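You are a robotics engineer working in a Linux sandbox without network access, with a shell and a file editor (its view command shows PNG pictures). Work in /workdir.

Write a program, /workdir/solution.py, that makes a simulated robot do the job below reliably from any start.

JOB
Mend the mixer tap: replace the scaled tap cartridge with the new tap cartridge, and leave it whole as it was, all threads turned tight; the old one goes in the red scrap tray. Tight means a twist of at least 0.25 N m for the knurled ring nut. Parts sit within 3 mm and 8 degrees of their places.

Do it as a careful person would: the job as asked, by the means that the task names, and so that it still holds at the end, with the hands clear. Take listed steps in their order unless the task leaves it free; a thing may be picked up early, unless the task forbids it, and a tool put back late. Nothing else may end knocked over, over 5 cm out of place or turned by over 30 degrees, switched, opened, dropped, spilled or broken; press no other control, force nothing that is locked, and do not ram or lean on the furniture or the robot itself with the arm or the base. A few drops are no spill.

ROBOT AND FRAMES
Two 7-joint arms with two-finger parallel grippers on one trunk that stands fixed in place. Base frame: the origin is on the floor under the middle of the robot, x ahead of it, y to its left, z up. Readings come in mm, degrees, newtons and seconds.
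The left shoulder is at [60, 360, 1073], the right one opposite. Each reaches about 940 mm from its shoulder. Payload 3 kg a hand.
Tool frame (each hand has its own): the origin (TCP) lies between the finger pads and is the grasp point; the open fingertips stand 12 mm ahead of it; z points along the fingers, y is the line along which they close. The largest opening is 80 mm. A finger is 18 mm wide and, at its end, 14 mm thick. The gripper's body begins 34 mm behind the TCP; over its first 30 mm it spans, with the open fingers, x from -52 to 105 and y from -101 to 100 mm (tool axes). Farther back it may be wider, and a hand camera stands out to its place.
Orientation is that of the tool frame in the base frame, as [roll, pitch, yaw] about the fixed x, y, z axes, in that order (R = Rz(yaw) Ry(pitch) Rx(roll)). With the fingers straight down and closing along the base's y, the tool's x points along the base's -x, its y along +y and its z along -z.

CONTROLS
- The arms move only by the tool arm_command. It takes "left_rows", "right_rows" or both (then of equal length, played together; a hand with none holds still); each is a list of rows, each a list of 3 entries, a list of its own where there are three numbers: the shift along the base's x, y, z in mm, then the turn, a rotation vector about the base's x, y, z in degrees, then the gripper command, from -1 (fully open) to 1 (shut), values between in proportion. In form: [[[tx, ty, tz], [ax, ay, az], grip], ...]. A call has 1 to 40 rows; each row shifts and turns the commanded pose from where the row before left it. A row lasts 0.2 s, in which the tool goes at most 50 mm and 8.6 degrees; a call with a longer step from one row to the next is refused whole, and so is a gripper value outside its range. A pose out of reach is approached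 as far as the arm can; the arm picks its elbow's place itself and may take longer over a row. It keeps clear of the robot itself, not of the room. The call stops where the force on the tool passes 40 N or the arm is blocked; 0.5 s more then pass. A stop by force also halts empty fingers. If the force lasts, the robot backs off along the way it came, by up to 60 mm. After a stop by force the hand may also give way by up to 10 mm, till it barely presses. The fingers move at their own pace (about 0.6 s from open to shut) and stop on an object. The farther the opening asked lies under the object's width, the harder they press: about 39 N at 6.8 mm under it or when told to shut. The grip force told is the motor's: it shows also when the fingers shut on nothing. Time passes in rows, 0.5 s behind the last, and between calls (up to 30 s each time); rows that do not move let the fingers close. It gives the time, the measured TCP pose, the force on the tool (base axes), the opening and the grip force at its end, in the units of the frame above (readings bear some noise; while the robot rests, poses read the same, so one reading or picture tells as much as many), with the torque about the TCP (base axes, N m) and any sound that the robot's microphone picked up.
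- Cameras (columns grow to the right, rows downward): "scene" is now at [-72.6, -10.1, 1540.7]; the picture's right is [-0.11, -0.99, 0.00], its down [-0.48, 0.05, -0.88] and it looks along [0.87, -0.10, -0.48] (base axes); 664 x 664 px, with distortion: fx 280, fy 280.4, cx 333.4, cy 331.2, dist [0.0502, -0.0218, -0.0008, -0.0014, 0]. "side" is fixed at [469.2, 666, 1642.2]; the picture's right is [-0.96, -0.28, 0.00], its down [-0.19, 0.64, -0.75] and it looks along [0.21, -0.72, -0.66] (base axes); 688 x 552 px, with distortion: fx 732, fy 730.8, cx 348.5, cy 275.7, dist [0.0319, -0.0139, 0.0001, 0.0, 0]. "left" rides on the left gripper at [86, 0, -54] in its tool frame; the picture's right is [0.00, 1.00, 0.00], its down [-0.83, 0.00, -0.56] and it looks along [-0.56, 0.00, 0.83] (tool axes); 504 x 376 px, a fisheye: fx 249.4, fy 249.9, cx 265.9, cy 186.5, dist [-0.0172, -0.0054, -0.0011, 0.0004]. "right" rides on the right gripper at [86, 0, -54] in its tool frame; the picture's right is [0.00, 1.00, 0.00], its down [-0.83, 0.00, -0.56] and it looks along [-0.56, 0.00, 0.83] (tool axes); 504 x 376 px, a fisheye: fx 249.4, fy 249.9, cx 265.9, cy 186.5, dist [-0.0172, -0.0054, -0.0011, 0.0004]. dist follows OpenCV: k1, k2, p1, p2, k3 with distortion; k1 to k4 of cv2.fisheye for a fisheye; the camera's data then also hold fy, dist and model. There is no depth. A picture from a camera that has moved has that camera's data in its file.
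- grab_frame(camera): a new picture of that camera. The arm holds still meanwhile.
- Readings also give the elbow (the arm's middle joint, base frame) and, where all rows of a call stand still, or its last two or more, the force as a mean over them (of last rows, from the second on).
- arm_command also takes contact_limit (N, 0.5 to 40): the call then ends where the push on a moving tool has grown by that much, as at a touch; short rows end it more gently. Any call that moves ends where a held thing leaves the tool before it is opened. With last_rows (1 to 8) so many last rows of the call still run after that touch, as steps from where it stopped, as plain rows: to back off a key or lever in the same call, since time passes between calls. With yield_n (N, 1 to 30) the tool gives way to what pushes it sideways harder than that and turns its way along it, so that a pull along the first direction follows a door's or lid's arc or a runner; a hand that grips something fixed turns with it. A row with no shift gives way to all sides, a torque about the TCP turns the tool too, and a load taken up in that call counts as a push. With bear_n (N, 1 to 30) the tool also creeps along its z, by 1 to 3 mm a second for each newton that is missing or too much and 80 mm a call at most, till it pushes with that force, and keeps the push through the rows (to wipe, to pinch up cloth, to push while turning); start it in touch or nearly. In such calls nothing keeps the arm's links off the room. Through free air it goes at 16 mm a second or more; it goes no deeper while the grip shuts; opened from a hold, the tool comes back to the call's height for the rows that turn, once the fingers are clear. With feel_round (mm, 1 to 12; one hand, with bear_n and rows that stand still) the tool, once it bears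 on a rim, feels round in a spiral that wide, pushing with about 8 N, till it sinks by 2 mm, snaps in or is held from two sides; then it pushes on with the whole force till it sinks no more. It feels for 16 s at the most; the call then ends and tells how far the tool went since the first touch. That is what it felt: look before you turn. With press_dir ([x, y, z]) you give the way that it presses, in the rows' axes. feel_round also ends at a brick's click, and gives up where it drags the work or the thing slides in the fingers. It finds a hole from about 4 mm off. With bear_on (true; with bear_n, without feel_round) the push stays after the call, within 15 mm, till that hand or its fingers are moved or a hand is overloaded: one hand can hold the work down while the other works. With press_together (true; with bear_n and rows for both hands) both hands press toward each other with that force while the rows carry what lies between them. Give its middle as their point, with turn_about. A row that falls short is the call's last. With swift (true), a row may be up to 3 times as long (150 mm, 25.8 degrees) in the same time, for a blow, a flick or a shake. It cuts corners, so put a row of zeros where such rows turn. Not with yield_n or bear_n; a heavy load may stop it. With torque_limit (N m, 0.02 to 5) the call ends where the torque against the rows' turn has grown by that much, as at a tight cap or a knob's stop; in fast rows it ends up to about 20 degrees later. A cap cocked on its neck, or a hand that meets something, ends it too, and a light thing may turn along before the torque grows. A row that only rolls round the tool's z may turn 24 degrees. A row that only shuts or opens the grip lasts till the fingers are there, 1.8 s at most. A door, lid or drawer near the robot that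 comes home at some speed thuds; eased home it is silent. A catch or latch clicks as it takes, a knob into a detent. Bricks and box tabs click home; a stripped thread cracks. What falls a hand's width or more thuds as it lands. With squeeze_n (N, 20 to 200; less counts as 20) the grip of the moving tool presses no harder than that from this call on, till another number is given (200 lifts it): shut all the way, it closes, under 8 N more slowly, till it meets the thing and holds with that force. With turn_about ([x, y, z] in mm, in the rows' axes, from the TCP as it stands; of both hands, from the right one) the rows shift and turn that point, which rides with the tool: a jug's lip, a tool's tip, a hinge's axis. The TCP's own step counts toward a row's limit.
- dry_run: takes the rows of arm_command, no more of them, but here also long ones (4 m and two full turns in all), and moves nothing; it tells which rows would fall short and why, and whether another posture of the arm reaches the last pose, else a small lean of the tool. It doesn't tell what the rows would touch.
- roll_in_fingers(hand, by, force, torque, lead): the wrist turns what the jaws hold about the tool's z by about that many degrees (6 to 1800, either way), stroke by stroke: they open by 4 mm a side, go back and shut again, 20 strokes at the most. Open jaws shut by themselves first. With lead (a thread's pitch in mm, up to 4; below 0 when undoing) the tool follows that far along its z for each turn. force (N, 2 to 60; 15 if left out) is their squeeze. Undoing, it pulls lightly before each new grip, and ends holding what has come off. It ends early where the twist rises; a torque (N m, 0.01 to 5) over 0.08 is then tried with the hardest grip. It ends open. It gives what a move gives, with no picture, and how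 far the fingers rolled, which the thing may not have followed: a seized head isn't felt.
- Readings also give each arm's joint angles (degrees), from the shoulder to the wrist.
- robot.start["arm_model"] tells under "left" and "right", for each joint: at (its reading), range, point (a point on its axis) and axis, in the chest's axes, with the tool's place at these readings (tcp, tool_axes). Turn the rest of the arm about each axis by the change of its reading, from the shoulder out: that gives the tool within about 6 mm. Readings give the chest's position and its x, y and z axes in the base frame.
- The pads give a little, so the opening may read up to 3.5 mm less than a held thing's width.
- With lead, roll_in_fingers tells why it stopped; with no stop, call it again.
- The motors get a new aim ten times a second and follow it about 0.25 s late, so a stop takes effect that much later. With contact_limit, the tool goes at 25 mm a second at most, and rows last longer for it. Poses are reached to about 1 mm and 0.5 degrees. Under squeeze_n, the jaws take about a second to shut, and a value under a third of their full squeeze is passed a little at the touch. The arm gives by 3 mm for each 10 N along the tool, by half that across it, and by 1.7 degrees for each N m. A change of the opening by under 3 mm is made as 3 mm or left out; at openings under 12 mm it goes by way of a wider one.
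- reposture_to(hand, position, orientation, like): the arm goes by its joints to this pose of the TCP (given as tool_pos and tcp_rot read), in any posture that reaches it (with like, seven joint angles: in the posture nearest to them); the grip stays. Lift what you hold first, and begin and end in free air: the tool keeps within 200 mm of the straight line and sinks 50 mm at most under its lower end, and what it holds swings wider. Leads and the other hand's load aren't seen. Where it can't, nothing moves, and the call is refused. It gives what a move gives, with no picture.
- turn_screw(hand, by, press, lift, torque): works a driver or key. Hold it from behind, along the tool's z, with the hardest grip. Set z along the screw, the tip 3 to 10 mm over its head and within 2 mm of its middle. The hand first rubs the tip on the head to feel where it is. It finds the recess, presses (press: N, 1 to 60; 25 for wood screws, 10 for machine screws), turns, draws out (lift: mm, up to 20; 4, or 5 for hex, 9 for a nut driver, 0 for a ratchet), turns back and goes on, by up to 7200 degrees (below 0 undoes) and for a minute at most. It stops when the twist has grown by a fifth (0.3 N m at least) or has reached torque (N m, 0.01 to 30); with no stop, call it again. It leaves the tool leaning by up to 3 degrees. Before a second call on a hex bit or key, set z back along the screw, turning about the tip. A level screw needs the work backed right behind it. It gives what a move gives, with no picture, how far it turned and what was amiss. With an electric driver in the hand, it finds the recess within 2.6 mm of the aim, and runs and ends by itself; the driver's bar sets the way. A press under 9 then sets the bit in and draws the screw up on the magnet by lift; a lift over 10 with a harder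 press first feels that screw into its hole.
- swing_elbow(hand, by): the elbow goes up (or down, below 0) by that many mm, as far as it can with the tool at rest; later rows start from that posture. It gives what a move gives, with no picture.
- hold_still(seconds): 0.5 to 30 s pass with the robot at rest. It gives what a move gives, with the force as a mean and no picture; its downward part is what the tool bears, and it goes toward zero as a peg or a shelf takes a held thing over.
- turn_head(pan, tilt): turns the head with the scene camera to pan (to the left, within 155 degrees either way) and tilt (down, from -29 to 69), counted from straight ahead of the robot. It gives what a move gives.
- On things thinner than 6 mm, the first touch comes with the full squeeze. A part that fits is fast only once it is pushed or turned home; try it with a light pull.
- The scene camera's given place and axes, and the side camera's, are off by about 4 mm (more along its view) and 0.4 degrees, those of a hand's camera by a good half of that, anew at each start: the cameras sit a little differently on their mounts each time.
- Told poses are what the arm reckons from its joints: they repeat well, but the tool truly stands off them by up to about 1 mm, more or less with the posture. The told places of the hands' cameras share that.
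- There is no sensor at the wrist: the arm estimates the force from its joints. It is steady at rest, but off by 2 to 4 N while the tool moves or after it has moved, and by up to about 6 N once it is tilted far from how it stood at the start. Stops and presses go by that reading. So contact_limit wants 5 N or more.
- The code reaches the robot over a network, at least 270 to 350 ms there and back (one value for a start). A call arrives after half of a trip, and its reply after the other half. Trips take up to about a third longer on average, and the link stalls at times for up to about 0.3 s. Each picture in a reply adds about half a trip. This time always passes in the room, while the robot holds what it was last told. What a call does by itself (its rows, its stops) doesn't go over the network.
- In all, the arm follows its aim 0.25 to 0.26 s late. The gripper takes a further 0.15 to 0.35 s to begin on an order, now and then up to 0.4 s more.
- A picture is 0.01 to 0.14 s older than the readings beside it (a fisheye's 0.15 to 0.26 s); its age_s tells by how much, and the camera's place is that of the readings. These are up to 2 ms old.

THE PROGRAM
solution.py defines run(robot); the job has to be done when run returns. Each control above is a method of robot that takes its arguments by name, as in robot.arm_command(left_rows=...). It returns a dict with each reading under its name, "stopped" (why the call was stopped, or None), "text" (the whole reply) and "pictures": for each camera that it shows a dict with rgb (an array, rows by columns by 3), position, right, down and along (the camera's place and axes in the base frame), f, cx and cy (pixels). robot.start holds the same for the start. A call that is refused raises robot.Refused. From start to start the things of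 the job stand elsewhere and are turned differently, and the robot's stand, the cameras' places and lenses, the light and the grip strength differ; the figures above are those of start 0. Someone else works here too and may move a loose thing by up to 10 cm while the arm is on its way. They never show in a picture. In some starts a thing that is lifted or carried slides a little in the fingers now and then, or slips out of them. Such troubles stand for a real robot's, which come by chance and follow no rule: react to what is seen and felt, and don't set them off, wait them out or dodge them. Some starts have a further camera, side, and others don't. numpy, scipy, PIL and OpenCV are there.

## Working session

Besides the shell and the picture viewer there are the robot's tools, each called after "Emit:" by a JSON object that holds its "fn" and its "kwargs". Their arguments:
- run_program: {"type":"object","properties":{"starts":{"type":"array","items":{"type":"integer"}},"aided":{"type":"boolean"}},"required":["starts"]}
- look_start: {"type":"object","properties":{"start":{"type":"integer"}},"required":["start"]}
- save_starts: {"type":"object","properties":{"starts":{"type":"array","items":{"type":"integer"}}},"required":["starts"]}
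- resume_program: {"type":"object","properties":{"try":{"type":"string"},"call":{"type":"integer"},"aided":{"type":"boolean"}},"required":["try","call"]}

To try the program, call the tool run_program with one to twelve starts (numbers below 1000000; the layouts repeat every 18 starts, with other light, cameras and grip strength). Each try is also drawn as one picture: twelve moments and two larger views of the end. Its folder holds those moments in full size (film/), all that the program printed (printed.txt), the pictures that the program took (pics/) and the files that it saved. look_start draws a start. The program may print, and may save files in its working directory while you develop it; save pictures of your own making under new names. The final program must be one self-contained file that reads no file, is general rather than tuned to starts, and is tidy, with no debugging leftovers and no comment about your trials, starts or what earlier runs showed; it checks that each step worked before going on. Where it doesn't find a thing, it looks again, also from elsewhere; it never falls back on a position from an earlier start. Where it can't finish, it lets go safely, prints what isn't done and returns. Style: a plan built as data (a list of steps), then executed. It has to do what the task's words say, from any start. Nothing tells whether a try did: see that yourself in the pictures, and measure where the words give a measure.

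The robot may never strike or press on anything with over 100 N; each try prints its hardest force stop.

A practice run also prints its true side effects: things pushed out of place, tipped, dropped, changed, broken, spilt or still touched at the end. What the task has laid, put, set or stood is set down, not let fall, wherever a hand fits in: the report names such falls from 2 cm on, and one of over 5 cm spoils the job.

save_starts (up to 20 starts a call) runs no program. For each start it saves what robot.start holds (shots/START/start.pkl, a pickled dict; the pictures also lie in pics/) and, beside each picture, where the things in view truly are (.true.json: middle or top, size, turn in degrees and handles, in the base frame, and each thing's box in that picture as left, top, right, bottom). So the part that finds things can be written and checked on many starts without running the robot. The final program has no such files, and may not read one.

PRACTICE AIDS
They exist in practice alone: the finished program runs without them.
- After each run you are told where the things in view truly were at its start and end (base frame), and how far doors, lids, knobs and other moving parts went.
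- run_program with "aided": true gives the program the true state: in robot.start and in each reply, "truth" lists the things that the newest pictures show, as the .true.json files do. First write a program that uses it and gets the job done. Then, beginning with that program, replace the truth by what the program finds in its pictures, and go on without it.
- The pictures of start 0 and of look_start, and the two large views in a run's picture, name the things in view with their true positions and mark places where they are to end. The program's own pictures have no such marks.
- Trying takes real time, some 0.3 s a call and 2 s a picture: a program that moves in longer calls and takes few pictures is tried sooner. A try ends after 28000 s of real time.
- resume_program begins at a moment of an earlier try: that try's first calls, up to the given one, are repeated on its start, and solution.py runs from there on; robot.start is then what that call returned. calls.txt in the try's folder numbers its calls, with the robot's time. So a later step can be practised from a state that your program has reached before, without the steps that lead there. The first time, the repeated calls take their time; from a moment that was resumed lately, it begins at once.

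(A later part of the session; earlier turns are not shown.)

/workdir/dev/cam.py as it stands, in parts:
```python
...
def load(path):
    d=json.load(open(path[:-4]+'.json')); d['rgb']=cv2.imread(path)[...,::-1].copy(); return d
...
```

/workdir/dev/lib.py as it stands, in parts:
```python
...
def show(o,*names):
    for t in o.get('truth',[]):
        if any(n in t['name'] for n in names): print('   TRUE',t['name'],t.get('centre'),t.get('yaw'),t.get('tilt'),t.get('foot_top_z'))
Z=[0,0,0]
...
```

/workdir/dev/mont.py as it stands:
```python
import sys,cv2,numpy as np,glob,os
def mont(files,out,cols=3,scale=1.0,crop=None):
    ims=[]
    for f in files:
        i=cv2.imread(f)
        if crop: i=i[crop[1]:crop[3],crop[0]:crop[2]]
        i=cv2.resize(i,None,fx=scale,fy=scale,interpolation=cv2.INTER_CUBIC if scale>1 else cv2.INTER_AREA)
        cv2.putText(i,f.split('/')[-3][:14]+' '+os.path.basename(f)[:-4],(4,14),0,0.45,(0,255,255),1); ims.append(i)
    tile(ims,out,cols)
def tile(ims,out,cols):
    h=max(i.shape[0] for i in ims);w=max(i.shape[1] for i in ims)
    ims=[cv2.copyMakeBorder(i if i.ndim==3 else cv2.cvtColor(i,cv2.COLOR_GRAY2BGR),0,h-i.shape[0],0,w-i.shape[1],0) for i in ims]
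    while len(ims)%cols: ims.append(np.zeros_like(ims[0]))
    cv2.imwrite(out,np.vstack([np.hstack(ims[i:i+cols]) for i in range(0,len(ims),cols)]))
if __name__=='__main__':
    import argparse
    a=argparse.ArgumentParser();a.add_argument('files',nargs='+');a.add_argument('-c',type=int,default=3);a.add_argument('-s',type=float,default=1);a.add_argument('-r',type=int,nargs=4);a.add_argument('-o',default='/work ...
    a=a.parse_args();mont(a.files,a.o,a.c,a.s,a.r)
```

```bash
mkdir -p /workdir/dev/src; cd /workdir/dev/src; cat > 00_head.py <<'E'
"""Mend a mixer tap: swap its scaled cartridge for the new one.

The job is the list PLAN at the end of this file. Things are found by fitting their shapes to the
hand cameras' pictures; each step checks its result by touch or by sight before the next begins.
Lengths are in mm, angles in degrees, and a pose is a 4 x 4 matrix in the base frame.
"""
import itertools
from dataclasses import dataclass, field

import cv2
import numpy as np
from scipy.spatial.transform import Rotation


class GiveUp(Exception):
    """The job cannot go on."""


class Setback(Exception):
    """An attempt went wrong; looking again and starting it afresh may help."""

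E
cat > 10_geometry.py <<'E'

# ---------------------------------------------------------------------------------------------
# Poses and solids
# ---------------------------------------------------------------------------------------------

EYE = np.eye(4)
UP = np.array([0.0, 0.0, 1.0])


def shift(x=0.0, y=0.0, z=0.0):
    """The pose, or array of poses, that shifts by x, y, z."""
    vector = np.stack(np.broadcast_arrays(x, y, z), -1)
    poses = np.tile(EYE, vector.shape[:-1] + (1, 1))
    poses[..., :3, 3] = vector
    return poses


def turn(x=0.0, y=0.0, z=0.0):
    """The pose, or array of poses, that turns by the rotation vector x, y, z."""
    vector = np.stack(np.broadcast_arrays(x, y, z), -1).astype(float)
    poses = np.tile(EYE, vector.shape[:-1] + (1, 1))
    matrices = Rotation.from_rotvec(vector.reshape(-1, 3), degrees=True).as_matrix()
    poses[..., :3, :3] = matrices.reshape(vector.shape[:-1] + (3, 3))
    return poses


DOWN = turn(y=180)


def invert(poses):
    return np.linalg.inv(poses)


def rotate(poses, vectors):
    return vectors @ np.swapaxes(poses[..., :3, :3], -1, -2)


def place(poses, points):
    return rotate(poses, points) + poses[..., None, :3, 3]


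def origin(poses):
    return poses[..., :3, 3]


def moved_to(poses, points):
    """The same orientations at other places."""
    return shift(*np.moveaxis(points - origin(poses), -1, 0)) @ poses


def norm(vectors):
    return np.linalg.norm(vectors, axis=-1)


def unit(vectors):
    return vectors / (norm(vectors)[..., None] + 1e-12)


def wrap(angle):
    return (angle + 180) % 360 - 180


def heading(vectors):
    return np.degrees(np.arctan2(vectors[..., 1], vectors[..., 0]))


def angle_between(first, second):
    return np.degrees(np.arccos(np.clip((unit(first) * unit(second)).sum(-1), -1, 1)))


def turn_between(first, second):
    """The rotation vector, in base axes, that takes one orientation to the other."""
    change = second[..., :3, :3] @ np.swapaxes(first[..., :3, :3], -1, -2)
    vectors = Rotation.from_matrix(change.reshape(-1, 3, 3)).as_rotvec(degrees=True)
    return vectors.reshape(change.shape[:-1])


def grid(*axes):
    """All combinations of the values along the axes, as one flat array for each axis."""
    return [values.ravel() for values in np.meshgrid(*axes, indexing="ij")]


def midpoints(length, step):
    """The middles of equal pieces of about one step, as fractions of a length."""
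    count = max(1, round(length / step))
    return (np.arange(count) + 0.5) / count


def line_samples(start, end, step):
    """Points along a line, each with the piece of line that it stands for."""
    along = midpoints(norm(end - start), step)[:, None]
    return start + along * (end - start), np.tile((end - start) / len(along), (len(along), 1))


class Lathe:
    """A solid of revolution about z.

    The profile runs anticlockwise through corners (radius, height, material of the next face).
    """
    CELL, BORDER = 0.25, 12.0

    def __init__(self, *profile, at=EYE):
        self.at = at
        corners = np.array([corner[:2] for corner in profile], float)
        self.faces = [(start, end, corner[2]) for start, end, corner
                      in zip(corners, np.roll(corners, -1, 0), profile) if start[0] + end[0] > 0]
        self.rims = corners[corners[:, 0] > 0]
        self.low = np.array([0.0, corners[:, 1].min() - self.BORDER])
        self.high = corners.max(0) + self.BORDER
        cells = np.ceil((self.high - self.low) / self.CELL).astype(int) + 1
        inside = np.zeros(cells[::-1], np.uint8)
        cv2.fillPoly(inside, [np.round((corners - self.low) / self.CELL).astype(np.int32)], 1)
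        self.table = self.CELL * (cv2.distanceTransform(1 - inside, cv2.DIST_L2, 5)
                                  - cv2.distanceTransform(inside, cv2.DIST_L2, 5))

    def distance(self, points):
        radius, height = np.hypot(points[..., 0], points[..., 1]), points[..., 2]
        near_radius = np.minimum(radius, self.high[0])
        near_height = np.clip(height, self.low[1], self.high[1])
        near = self.table[((near_height - self.low[1]) / self.CELL + 0.5).astype(int),
                          (near_radius / self.CELL + 0.5).astype(int)]
        return near + np.hypot(radius - near_radius, height - near_height)

    @staticmethod
    def ring(radius, height, step):
        angles = 2 * np.pi * midpoints(2 * np.pi * radius, min(step, radius))
        outward = np.stack([np.cos(angles), np.sin(angles), 0 * angles], -1)
        return radius * outward + height * UP, outward, 2 * np.pi * radius / len(angles)

    def patches(self, step):
        """Points on the surface, their normals scaled by area, and their material."""
        for start, end, material in self.faces:
            along = midpoints(norm(end - start), step)
            wide, tall = (end - start) / len(along)
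            for fraction in along:
                points, outward, arc = self.ring(*(start + fraction * (end - start)), step)
                yield points, arc * (tall * outward - wide * UP), material

    def edges(self, eye, step):
        """Points on the rims and on the outline as seen from an eye, with their directions."""
        for radius, height in self.rims:
            points, outward, arc = self.ring(radius, height, step)
            yield points, arc * np.cross(UP, outward)
        for start, end, _ in self.faces:
            wide, tall = end - start
            if tall > 2:
                cosine = (start[0] + wide / tall * (eye[2] - start[1])) / (norm(eye[:2]) + 1e-9)
                for side in (-1, 1) if abs(cosine) < 1 else ():
                    angle = np.arctan2(eye[1], eye[0]) + side * np.arccos(cosine)
                    plane = np.array([[np.cos(angle), np.sin(angle), 0], UP])
                    yield line_samples(start @ plane, end @ plane, step)


class Box:
    """A cuboid given by its spans along x, y and z."""

    def __init__(self, x, y, z, material, at=EYE):
        spans = np.array([x, y, z], float)
        self.half = np.ptp(spans, axis=1) / 2
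        self.at = at @ shift(*spans.mean(1))
        self.material = material

    def distance(self, points):
        x, y, z = (np.abs(points[..., axis]) - self.half[axis] for axis in range(3))
        outside = np.sqrt(np.maximum(x, 0) ** 2 + np.maximum(y, 0) ** 2 + np.maximum(z, 0) ** 2)
        return outside + np.minimum(np.maximum(np.maximum(x, y), z), 0)

    def patches(self, step):
        for axis, sign in itertools.product(range(3), (-1, 1)):
            spans = [(2 * midpoints(2 * half, step) - 1) * half for half in self.half]
            spans[axis] = [sign * self.half[axis]]
            points = np.stack(grid(*spans), -1)
            area = 4 * self.half.prod() / self.half[axis] / len(points)
            yield points, np.tile(sign * area * EYE[axis, :3], (len(points), 1)), self.material

    def edges(self, eye, step):
        for axis, first, second in itertools.product(range(3), (-1, 1), (-1, 1)):
            start, end = (np.roll([sign, first, second], axis) * self.half for sign in (-1, 1))
            yield line_samples(start, end, step)


def rod(start, end, radius, material):
    """A cylinder between two points of the x-z plane."""
    (x, z), length = start, np.hypot(*np.subtract(end, start))
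    lean = np.degrees(np.arctan2(*np.subtract(end, start)))
    return Lathe((0, 0, material), (radius, 0, material), (radius, length, material),
                 (0, length, material), at=shift(x, 0, z) @ turn(y=lean))


class Shape:
    """A union of solids, with its surface sampled about one step apart."""

    def __init__(self, *solids, step=2.5):
        self.solids, self.step = solids, step
        self.into = [invert(solid.at) for solid in solids]
        patches = [(place(solid.at, points), rotate(solid.at, areas), [material] * len(points))
                   for solid in solids for points, areas, material in solid.patches(step)]
        points, areas, materials = (np.concatenate(column) for column in zip(*patches))
        bare = self.distance(points + 0.6 * unit(areas)) > 0
        self.points, self.areas, self.materials = points[bare], areas[bare], materials[bare]
        self.skin = np.concatenate([self.points, self.edges(1e4 * UP)[0]])
        self.middle = (self.skin.min(0) + self.skin.max(0)) / 2
        self.radius = norm(self.skin - self.middle).max()

    def distance(self, points):
        return np.min([solid.distance(rotate(into, points) + origin(into))
                       for solid, into in zip(self.solids, self.into)], axis=0)

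    def edges(self, eye):
        found = [(place(solid.at, points), rotate(solid.at, pieces))
                 for solid, into in zip(self.solids, self.into)
                 for points, pieces in solid.edges(rotate(into, eye) + origin(into), self.step)]
        return tuple(np.concatenate(column) for column in zip(*found))


@dataclass
class Body:
    """A shape at a pose."""
    shape: Shape
    pose: np.ndarray

    @property
    def middle(self):
        return place(self.pose, self.shape.middle)[0]

    def distance(self, points):
        """Signed distances to the surface; far away, a lower bound."""
        gaps = norm(points - self.middle) - self.shape.radius
        near = gaps < 40
        gaps[near] = self.shape.distance(place(invert(self.pose), points[near]))
        return gaps

    def hides(self, points, eye):
        """Which of the points this body hides from an eye."""
        rays = unit(eye - points)
        nearest = ((self.middle - points) * rays).sum(-1)
        travel = np.maximum(nearest - self.shape.radius, 0) + 1.2
        limit = np.minimum(nearest + self.shape.radius, norm(eye - points))
        hidden = np.zeros(len(points), bool)
        live = np.flatnonzero(norm(points + nearest[:, None] * rays - self.middle) < self.shape.radius)
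        into = invert(self.pose)
        points, rays = place(into, points), rotate(into, rays)
        while len(live := live[travel[live] < limit[live]]):
            gaps = self.shape.distance(points[live] + travel[live, None] * rays[live])
            hidden[live] = gaps < -0.3
            travel[live] += np.maximum(gaps, 1.2)
            live = live[gaps >= -0.3]
        return hidden

E
cat > 15_shapes.py <<'E'

# ---------------------------------------------------------------------------------------------
# What the things look like. A part's frame lies in the middle of its underside; on the tap its
# x points along the spout. The tap's frame lies on its axis, at the level of the worktop.
# ---------------------------------------------------------------------------------------------

SLAB_TOP = 30.0
SLAB = Shape(Box((-88, 172), (-75, 75), (0, SLAB_TOP), "granite"), step=7)
TAP = Shape(
    Lathe((0, SLAB_TOP, None), (30, SLAB_TOP, "chrome"), (30, 34, "chrome"), (26, 35, "chrome"),
          (26, 109, "chrome"), (20, 109, "brass"), (20, 125, "brass"), (18, 125, "brass"),
          (18, 96, "brass"), (0, 96, None)),
    rod((20, 68), (150, 100), 11, "chrome"),
    rod((153, 102), (156, 72), 11, "chrome"), step=4)
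TRAY = Shape(
    Box((-55, 55), (-70, 70), (0, 4), "red"),
    *(Box((side * 52, side * 55), (-70, 70), (0, 25), "red") for side in (-1, 1)),
    *(Box((-55, 55), (side * 67, side * 70), (0, 25), "red") for side in (-1, 1)), step=6)
LEAFLET = Shape(Box((0, 2), (-210, 210), (0, 305), "paper", at=turn(y=30)), step=14)

LEVER = Shape(
    Lathe((0, 0, "chrome"), (21.5, 0, "chrome"), (21.5, 18, "chrome"), (20, 28, "chrome"),
          (0, 28, None)),
    Box((0, 84), (-8.5, 8.5), (-3.5, 3.5), "chrome", at=shift(16, 0, 23) @ turn(y=-9.5)),
    *(Lathe((0, 27, None), (2.7, 27, colour), (2.7, 28.8, colour), (0, 28.8, None), at=shift(y=y))
      for colour, y in (("red", 4.5), ("blue", -4.5))))
DOME = Shape(Lathe((24.5, 0, "chrome"), (26, 0, "chrome"), (26, 29, "chrome"), (23, 34, "chrome"),
                   (14, 34, "chrome"), (14, 31, "chrome"), (24.5, 29, "chrome")))
NUT = Shape(Lathe((20.3, 0, "brass"), (23.5, 0, "brass"), (23.5, 22, "brass"), (12.7, 22, "brass"),
                  (12.7, 18, "brass"), (20.3, 18, "brass")))


def cartridge(body, trim):
    return Shape(
        Lathe((0, 0, trim), (17.5, 0, trim), (17.5, 9, body), (17.5, 34, body), (11.7, 34, trim),
              (11.7, 47, trim), (0, 47, None)),
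        Box((-4.5, 4.5), (-4.5, 4.5), (47, 70), trim),
        Box((-2, 2), (17, 19.5), (18, 32), "red"))


NEW_CARTRIDGE = cartridge("blue", "white")
OLD_CARTRIDGE = cartridge("beige", "beige")


def hand_shape(opening, step=7):
    """The gripper and its camera, in the tool frame."""
    half = opening / 2
    fingers = [Box((-wide, wide), (side * (half + inner), side * (half + outer)), z, "hand")
               for side in (-1, 1)
               for wide, inner, outer, z in ((9, 0, 14, (-9, 12)), (10, 4, 21, (-19, -9)),
                                             (10.5, 9, 28, (-34, -19)))]
    return Shape(*fingers,
                 Box((-22, 22), (-101, 101), (-44, -34), "hand"),
                 Box((-32, 32), (-101, 101), (-100, -44), "hand"),
                 Box((-52, -32), (-45, 45), (-110, -43.5), "hand"), step=step)


CAMERA_HOUSING = Shape(Box((-12, 12), (-22, 22), (-32, 0), "hand", at=shift(86, 0, -54) @ turn(y=-34)),
                       rod((90, -75), (35, -125), 9, "hand"), step=10)

E
cat > 20_vision.py <<'E'

# ---------------------------------------------------------------------------------------------
# Pictures, and fitting shapes to them
# ---------------------------------------------------------------------------------------------

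def blur(image, sigma):
    return cv2.GaussianBlur(image, (0, 0), sigma)


def sample(image, columns, rows):
    """The image's values at places between its pixels; zero outside it."""
    flat = [np.asarray(axis, np.float32).reshape(-1, axis.shape[-1]) for axis in (columns, rows)]
    return cv2.remap(image, *flat, cv2.INTER_LINEAR).reshape(columns.shape + image.shape[2:])


class View:
    """A hand camera's picture, with where it was taken from."""

    def __init__(self, picture, tool, opening, correction=EYE):
        self.rgb = np.asarray(picture["rgb"], np.float32)
        self.lens = picture["f"], picture["fy"], picture["cx"], picture["cy"]
        self.distortion = picture["dist"]
        self.told = shift(*picture["position"])
        axes = np.array([picture["right"], picture["down"], picture["along"]]).T
        self.told[:3, :3] = Rotation.from_matrix(axes).as_matrix()
        self.pose = self.told @ correction
        self.tool, self.opening = tool, opening

    @property
    def eye(self):
        return origin(self.pose)

    def pixels(self, points):
        """Columns and rows of points given in the camera's frame."""
        x, y, z = (points[..., axis].astype(np.float32) for axis in range(3))
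        off_axis = np.sqrt(x * x + y * y) + 1e-6
        angle = np.arctan2(off_axis, z)
        k1, k2, k3, k4 = self.distortion
        square = angle * angle
        scale = angle * (1 + square * (k1 + square * (k2 + square * (k3 + square * k4)))) / off_axis
        fx, fy, cx, cy = self.lens
        return fx * scale * x + cx, fy * scale * y + cy

    def project(self, points):
        into = invert(self.pose)
        return self.pixels(rotate(into, points) + origin(into))

E
cd /workdir/dev; cat > build.sh <<'E'
#!/bin/bash
# build.sh [extra files...]: core.py = the sources; ../solution.py = core + extras
cd /workdir/dev; cat src/*.py > core.py; cat core.py "$@" > ../solution.py
E
chmod +x build.sh; cat > util.py <<'E'
import pickle,glob,json,os,sys,time
from core import *
from mont import tile
def poseof(p,R):
    T=np.eye(4);T[:3,:3]=R;T[:3,3]=p;return T
def data(run):
    return pickle.load(open(glob.glob(f'/workdir/runs/{run}*/data.pkl')[0],'rb'))
def viewof(e,corr=EYE): return View(e['pic'],poseof(e['p'],e['R']),e['w'],corr)
def draw(view,bodies,centre=None,half=60,scale=4,occ=None,gamma=.8,plain=False):
    h,w=view.rgb.shape[:2]
    if centre is None: l,t,r,b=0,0,w,h
    else:
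        u,v=view.project(np.asarray(centre,float)); l,t=int(u)-half,int(v)-half; r,b=l+2*half,t+2*half
    M=np.array([[scale,0,-l*scale+(scale-1)/2],[0,scale,-t*scale+(scale-1)/2]],float)
    im=cv2.warpAffine(np.clip(255*(view.rgb[...,::-1]/255)**gamma,0,255).astype(np.uint8),M,(int((r-l)*scale),int((b-t)*scale)),flags=cv2.INTER_CUBIC)
    if plain: return im
    for B in bodies:
        p,_=B.shape.edges(place(invert(B.pose),view.eye)[0]); p=place(B.pose,p)
        ok=np.ones(len(p),bool)
        for O in (bodies if occ is None else occ): ok&=~O.hides(p,view.eye)
        u,v=view.project(p[ok])
        for x,y in zip(u,v): cv2.circle(im,(int(round((x*M[0,0]+M[0,2])*8)),int(round((y*M[1,1]+M[1,2])*8))),8,(0,255,0),-1,cv2.LINE_AA,3)
    return im
E
cat src/*.py > core.py; cat > t1.py <<'E'
from util import *
d=data('016_start3'); T=shift(*d['T'],910)@turn(z=90+d['base'])
ims=[]
for e in d['log']:
    if e['tag'] in('tap','over'):
        v=viewof(e); t=time.time()
        B=[Body(SLAB,T),Body(TAP,T),Body(DOME,T@shift(z=109)),Body(LEVER,T@shift(z=147)),Body(hand_shape(e['w']),v.tool)]
        ims.append(draw(v,B,scale=1.9)); print(time.time()-t)
tile(ims,'../m.png',2)
print([e['tag'] for e in d['log']])
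E
python3 t1.py
```

```text
0.061658620834350586
0.061247825622558594
0.06141519546508789
0.056984901428222656
['over', 'tap', 'tap', 'tap', 'stage tap lever', 'seated tap lever', 'held tap lever', 'search', 'part tap lever', 'part tap lever', 'stage tap dome', 'seated tap dome', 'held tap dome', 'search', 'part tap dome', 'part tap dome', 'stage knurled ring nut', 'seated knurled ring nut', 'free knurled ring nut', 'held knurled ring nut', 'search', 'part knurled ring nut', 'part knurled ring nut', 'stage scaled tap cartridge', 'seated scaled tap cartridge', 'search', 'part scaled tap cartridge', 'part scaled tap cartridge', 'stage empty', 'part new tap cartridge', 'part new tap cartridge', 'held new tap cartridge', 'search', 'search']
```

View /workdir/m.png

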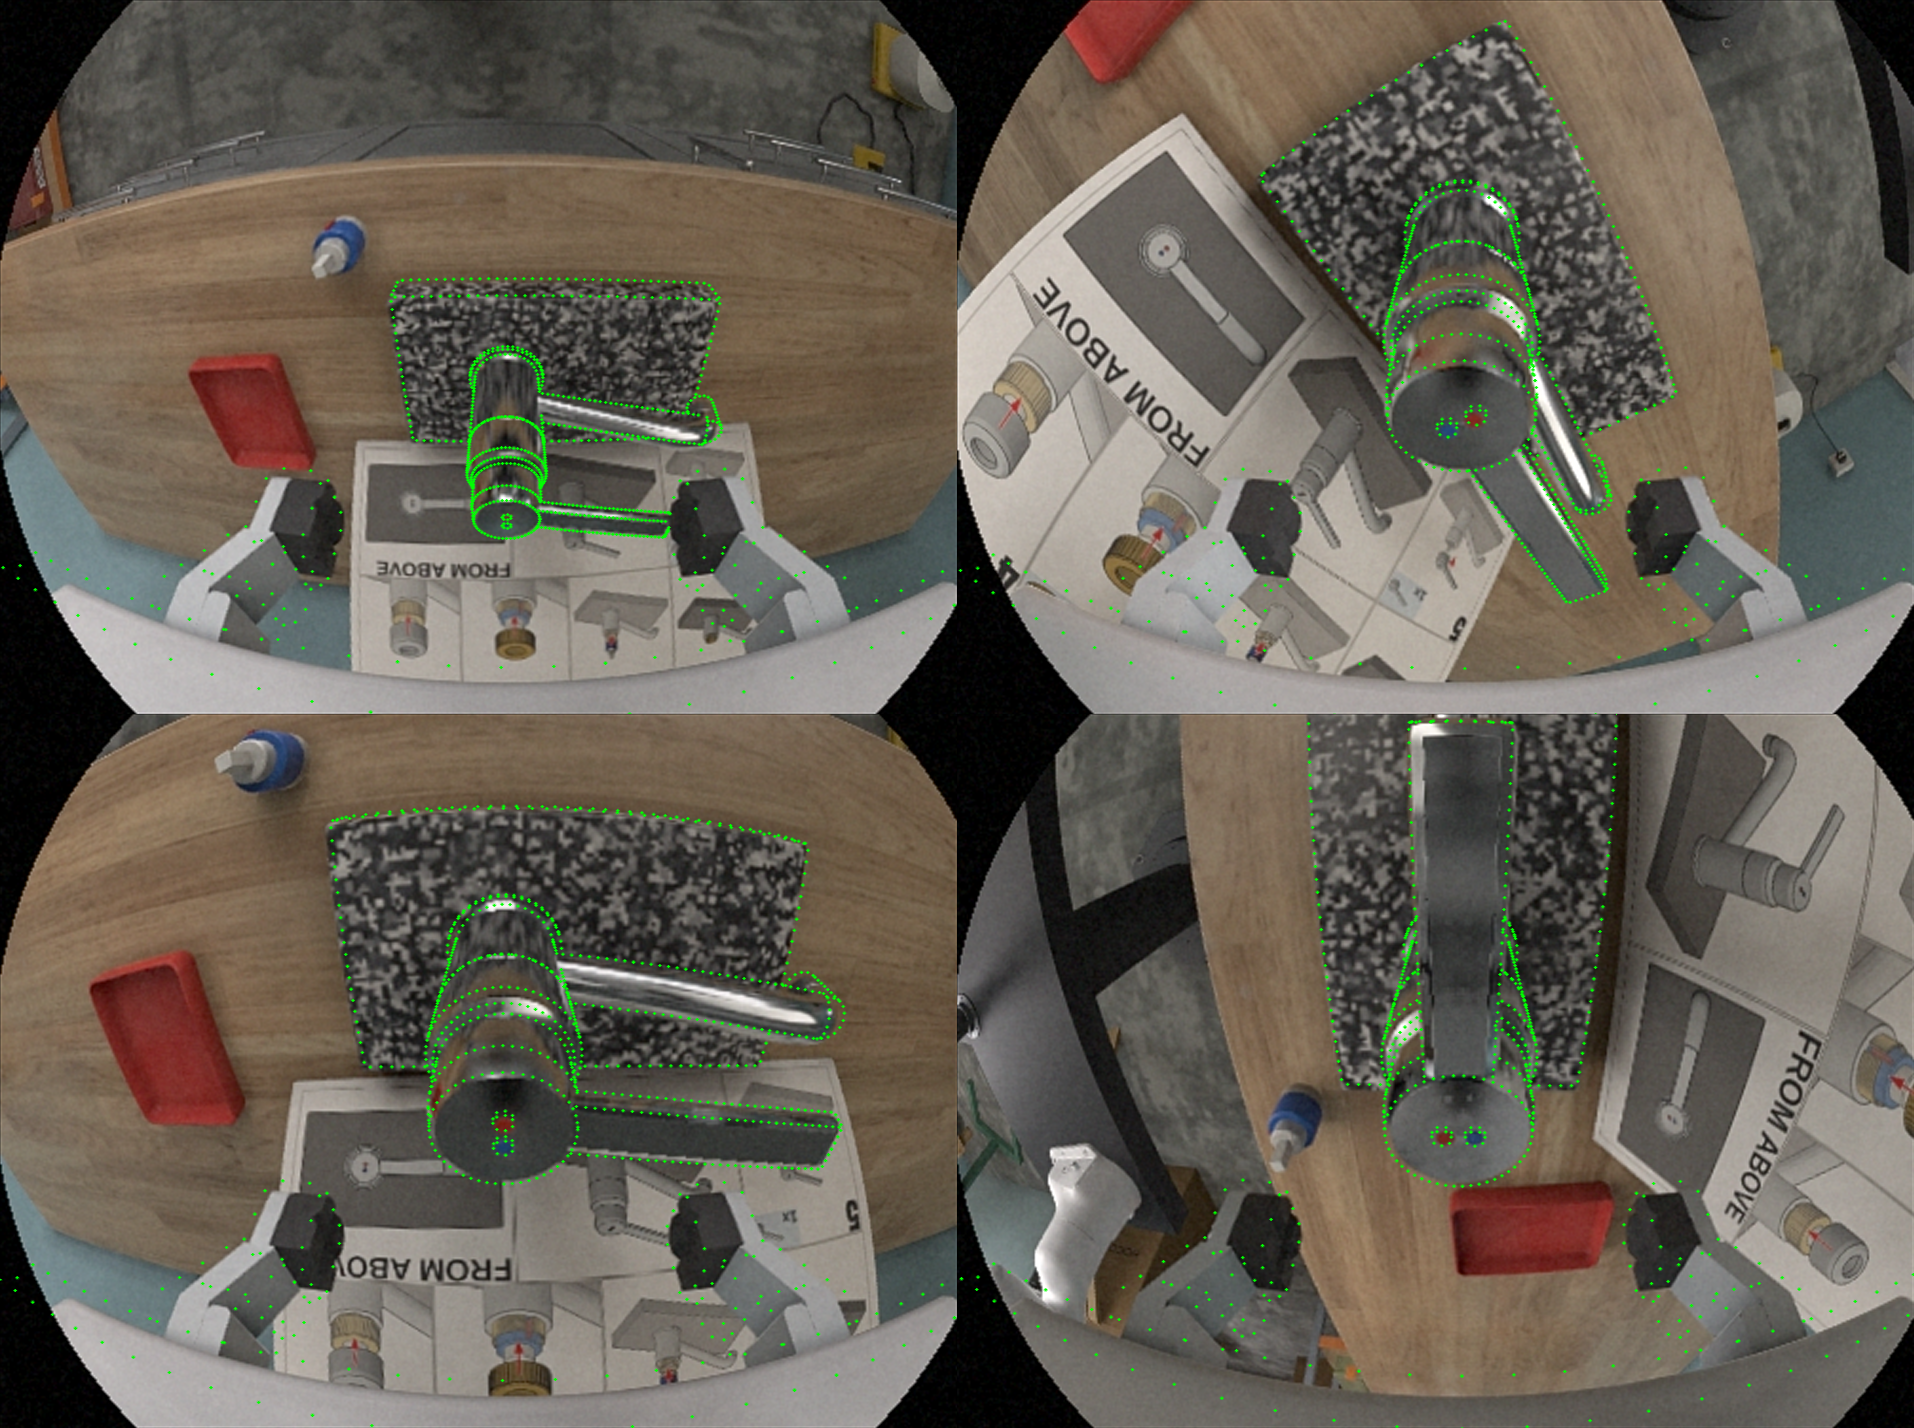

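```bash
cd /workdir/dev; cat > t2.py <<'E'
from util import *
from collections import defaultdict
def tr(e,n):
    return next((t for t in e['truth'] if t['name']==n),None)
def feats(rgb):
    L=np.log(rgb+8.); return np.stack([L[...,0]-L[...,1],L[...,2]-L[...,1],L[...,1]],-1)
cols=dict(wood=(0,140,255),granite=(90,90,90),red=(0,0,255),blue=(255,0,0),white=(255,255,255),brass=(0,220,220),beige=(0,255,0),sky=(255,255,0),chrome=(255,0,255))
ims=[]
for run in ['016_start1','016_start3','016_start4','016_start5','016_start6','016_start7']:
    d=data(run); T=shift(*d['T'],910)@turn(z=90+d['base']); S=defaultdict(list)
    for e in d['log']:
        if not(e['tag'].startswith(('stage','tap','part new','part kn','part sc'))): continue
        v=viewof(e); F=feats(blur(v.rgb,.7))
        B=[Body(SLAB,T),Body(TAP,T),Body(hand_shape(e['w']),v.tool)]
        for n,sh in (('tap dome',DOME),('knurled ring nut',NUT),('new tap cartridge',NEW_CARTRIDGE),('scaled tap cartridge',OLD_CARTRIDGE),('tap lever',LEVER),('tray',TRAY)):
            t=tr(e,n)
            if not t: continue
            if n=='tray': B.append(Body(sh,shift(*t['top'][:2],910)@turn(z=t['yaw'])));continue
            if t['tilt']>2: continue
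            P=shift(*t['centre'][:2],t['foot_top_z'][0])@turn(z=t['yaw']+180)
            if sh is LEVER: P=P@shift(x=-39.3)
            B.append(Body(sh,P))
        x,y=grid(np.arange(-150,330,6.),np.arange(-80,125,6.)); W=place(T,np.stack([x,y,0*x],-1))
        W=W[np.min([b.distance(W) for b in B],0)>8]
        def vis(P):
            u,w=v.project(P); ok=(u>40)&(u<470)&(w>5)&(w<240)
            for b in B: ok&=~b.hides(P,v.eye)
            return ok,sample(F,u,w)
        ok,f=vis(W)
        if ok.sum()<50: continue
        ref=np.median(f[ok],0); S['ref'].append(ref[None]); S['wood'].append(f[ok]-ref)
        for b in B:
            P=place(b.pose,b.shape.points); N=unit(rotate(b.pose,b.shape.areas)); ray=unit(P-v.eye); c=-(ray*N).sum(-1)
            ok,f=vis(P); ok&=c>.4; m=b.shape.materials.astype(object).copy()
            m[(m=='chrome')&((ray+2*c[:,None]*N)[:,2]>0)]='sky'
            for k in cols:
                if k=='red' and b.shape is not TRAY: continue
                S[k].append(f[ok&(m==k)]-ref)
    print(run,'ref',np.concatenate(S['ref']).mean(0).round(2),np.concatenate(S['ref']).std(0).round(2))
    im=np.zeros((600,600,3),np.uint8)
    for k in cols:
        a=np.concatenate(S[k])
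        if not len(a): continue
        q=np.percentile(a,[10,50,90],axis=0).T; print('  %-8s'%k,'  '.join('%5.2f %5.2f %5.2f |'%tuple(r) for r in q))
        for p in a[np.random.permutation(len(a))[:900]]: cv2.circle(im,(int(250+p[0]*250),int(300-p[1]*220)),1,cols[k],-1)
    cv2.putText(im,run,(5,15),0,.5,(255,255,255)); ims.append(im)
tile(ims,'../m.png',3)
E
python3 t2.py
```

```text
016_start1 ref [ 0.12 -0.24  4.67] [0.01 0.02 0.07]
  wood     -0.03  0.00  0.03 |  -0.03  0.00  0.05 |  -0.24  0.00  0.11 |
  granite  -0.20 -0.18 -0.14 |   0.18  0.24  0.27 |  -0.96 -0.42  0.01 |
  red       0.11  0.83  0.94 |   0.00  0.19  0.22 |  -1.01 -0.76 -0.26 |
  blue     -0.62 -0.30 -0.04 |   0.12  0.59  0.82 |  -0.95 -0.45  0.02 |
  white    -0.53 -0.18 -0.01 |   0.04  0.23  0.73 |  -0.38  0.07  0.50 |
  brass    -0.11 -0.00  0.06 |  -0.53 -0.40  0.05 |  -0.82 -0.64 -0.25 |
  beige    -0.12 -0.10  0.02 |  -0.50  0.02  0.06 |  -0.72 -0.14  0.08 |
  sky      -0.25 -0.19 -0.09 |   0.12  0.24  0.28 |  -0.82 -0.39  0.51 |
  chrome   -0.20 -0.16  0.01 |  -0.00  0.21  0.26 |  -0.76 -0.34 -0.08 |
016_start3 ref [ 0.21 -0.28  4.44] [0.01 0.01 0.09]
  wood     -0.03  0.00  0.03 |  -0.03  0.00  0.04 |  -0.18  0.00  0.11 |
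  granite  -0.20 -0.17 -0.14 |   0.20  0.24  0.27 |  -0.98 -0.45  0.02 |
  red       0.33  0.88  1.00 |   0.03  0.17  0.21 |  -1.10 -0.80 -0.44 |
  blue     -0.62 -0.41 -0.17 |   0.35  0.68  0.79 |  -1.06 -0.64 -0.18 |
  white    -0.20 -0.16 -0.04 |   0.09  0.21  0.30 |  -0.37  0.20  0.52 |
  brass    -0.07 -0.00  0.07 |  -0.59 -0.46 -0.18 |  -0.74 -0.52 -0.25 |
  beige    -0.12 -0.10 -0.08 |  -0.03  0.03  0.06 |  -0.39  0.01  0.24 |
  sky      -0.27 -0.20 -0.15 |   0.17  0.25  0.28 |  -0.67 -0.27  0.54 |
  chrome   -0.20 -0.10  0.00 |  -0.01  0.13  0.25 |  -0.99 -0.38 -0.12 |
016_start4 ref [ 0.18 -0.28  4.69] [0.01 0.02 0.05]
  wood     -0.04  0.00  0.04 |  -0.03  0.00  0.06 |  -0.23  0.00  0.13 |
  granite  -0.20 -0.17 -0.15 |   0.19  0.23  0.26 |  -0.89 -0.44  0.01 |
  red       0.44  0.83  0.96 |   0.04  0.16  0.20 |  -1.38 -0.96 -0.67 |
  blue     -0.53 -0.38 -0.13 |   0.30  0.63  0.74 |  -1.04 -0.79 -0.34 |
  white    -0.23 -0.16 -0.02 |   0.04  0.20  0.37 |  -0.59 -0.23  0.35 |
  brass    -0.12 -0.10  0.02 |  -0.55  0.01  0.04 |  -0.61 -0.15  0.15 |
  beige    -0.14 -0.12 -0.10 |   0.02  0.04  0.07 |  -0.38 -0.00  0.18 |
  sky      -0.26 -0.22 -0.11 |   0.16  0.23  0.27 |  -0.66 -0.35  0.19 |
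  chrome   -0.25 -0.18 -0.04 |   0.07  0.22  0.28 |  -0.60 -0.25  0.64 |
016_start5 ref [ 0.11 -0.22  4.32] [0.   0.01 0.14]
  wood     -0.02  0.00  0.03 |  -0.02  0.00  0.03 |  -0.19  0.00  0.24 |
  granite  -0.22 -0.18 -0.15 |   0.21  0.25  0.29 |  -0.96 -0.45  0.12 |
  red       0.63  0.89  1.00 |   0.04  0.18  0.21 |  -0.91 -0.65 -0.34 |
  blue     -0.74 -0.51 -0.10 |   0.34  0.75  0.86 |  -0.82 -0.14  0.21 |
  white    -0.19 -0.17 -0.08 |   0.12  0.22  0.29 |   0.03  0.45  0.79 |
  brass    -0.08 -0.00  0.06 |  -0.57 -0.45 -0.08 |  -0.72 -0.53 -0.17 |
  beige    -0.13 -0.11 -0.08 |  -0.04  0.04  0.06 |  -0.58  0.03  0.43 |
  sky      -0.27 -0.21 -0.13 |   0.19  0.25  0.28 |  -0.79 -0.35  0.48 |
  chrome   -0.21 -0.14 -0.01 |   0.03  0.19  0.28 |  -0.61 -0.27  0.04 |
016_start6 ref [ 0.22 -0.33  5.18] [0.01 0.01 0.07]
  wood     -0.03  0.00  0.03 |  -0.03  0.00  0.06 |  -0.19  0.00  0.13 |
  granite  -0.18 -0.16 -0.12 |   0.20  0.24  0.26 |  -0.96 -0.49  0.04 |
  red       0.17  0.80  0.93 |   0.02  0.17  0.21 |  -1.29 -0.92 -0.56 |
  blue     -0.58 -0.39 -0.13 |   0.25  0.65  0.79 |  -1.01 -0.70 -0.02 |
  white    -0.21 -0.15 -0.04 |   0.07  0.21  0.34 |  -0.49 -0.04  0.28 |
  brass    -0.06 -0.00  0.04 |  -0.51 -0.44 -0.01 |  -0.77 -0.59 -0.22 |
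  beige    -0.12 -0.09 -0.06 |  -0.02  0.02  0.05 |  -0.39 -0.03  0.11 |
  sky      -0.32 -0.22 -0.11 |   0.15  0.25  0.31 |  -0.58 -0.35  0.09 |
  chrome   -0.26 -0.13  0.04 |  -0.03  0.18  0.29 |  -0.58 -0.28  0.09 |
016_start7 ref [ 0.13 -0.24  4.79] [0.01 0.02 0.14]
  wood     -0.03  0.00  0.04 |  -0.02  0.00  0.06 |  -0.21  0.00  0.12 |
  granite  -0.19 -0.17 -0.14 |   0.19  0.24  0.27 |  -0.97 -0.47  0.02 |
  red       0.24  0.86  0.98 |   0.01  0.17  0.19 |  -1.32 -1.01 -0.53 |
  blue     -0.58 -0.37 -0.09 |   0.22  0.63  0.78 |  -1.05 -0.72 -0.03 |
  white    -0.20 -0.16 -0.01 |   0.04  0.20  0.31 |  -0.57 -0.09  0.33 |
  brass    -0.06  0.01  0.04 |  -0.51 -0.43  0.00 |  -0.74 -0.59 -0.28 |
  beige    -0.11 -0.10 -0.04 |  -0.02  0.02  0.04 |  -0.43 -0.07  0.09 |
  sky      -0.30 -0.19 -0.02 |   0.04  0.24  0.29 |  -0.73 -0.36  0.06 |
  chrome   -0.27 -0.16  0.04 |  -0.02  0.20  0.29 |  -0.56 -0.32 -0.03 |
```

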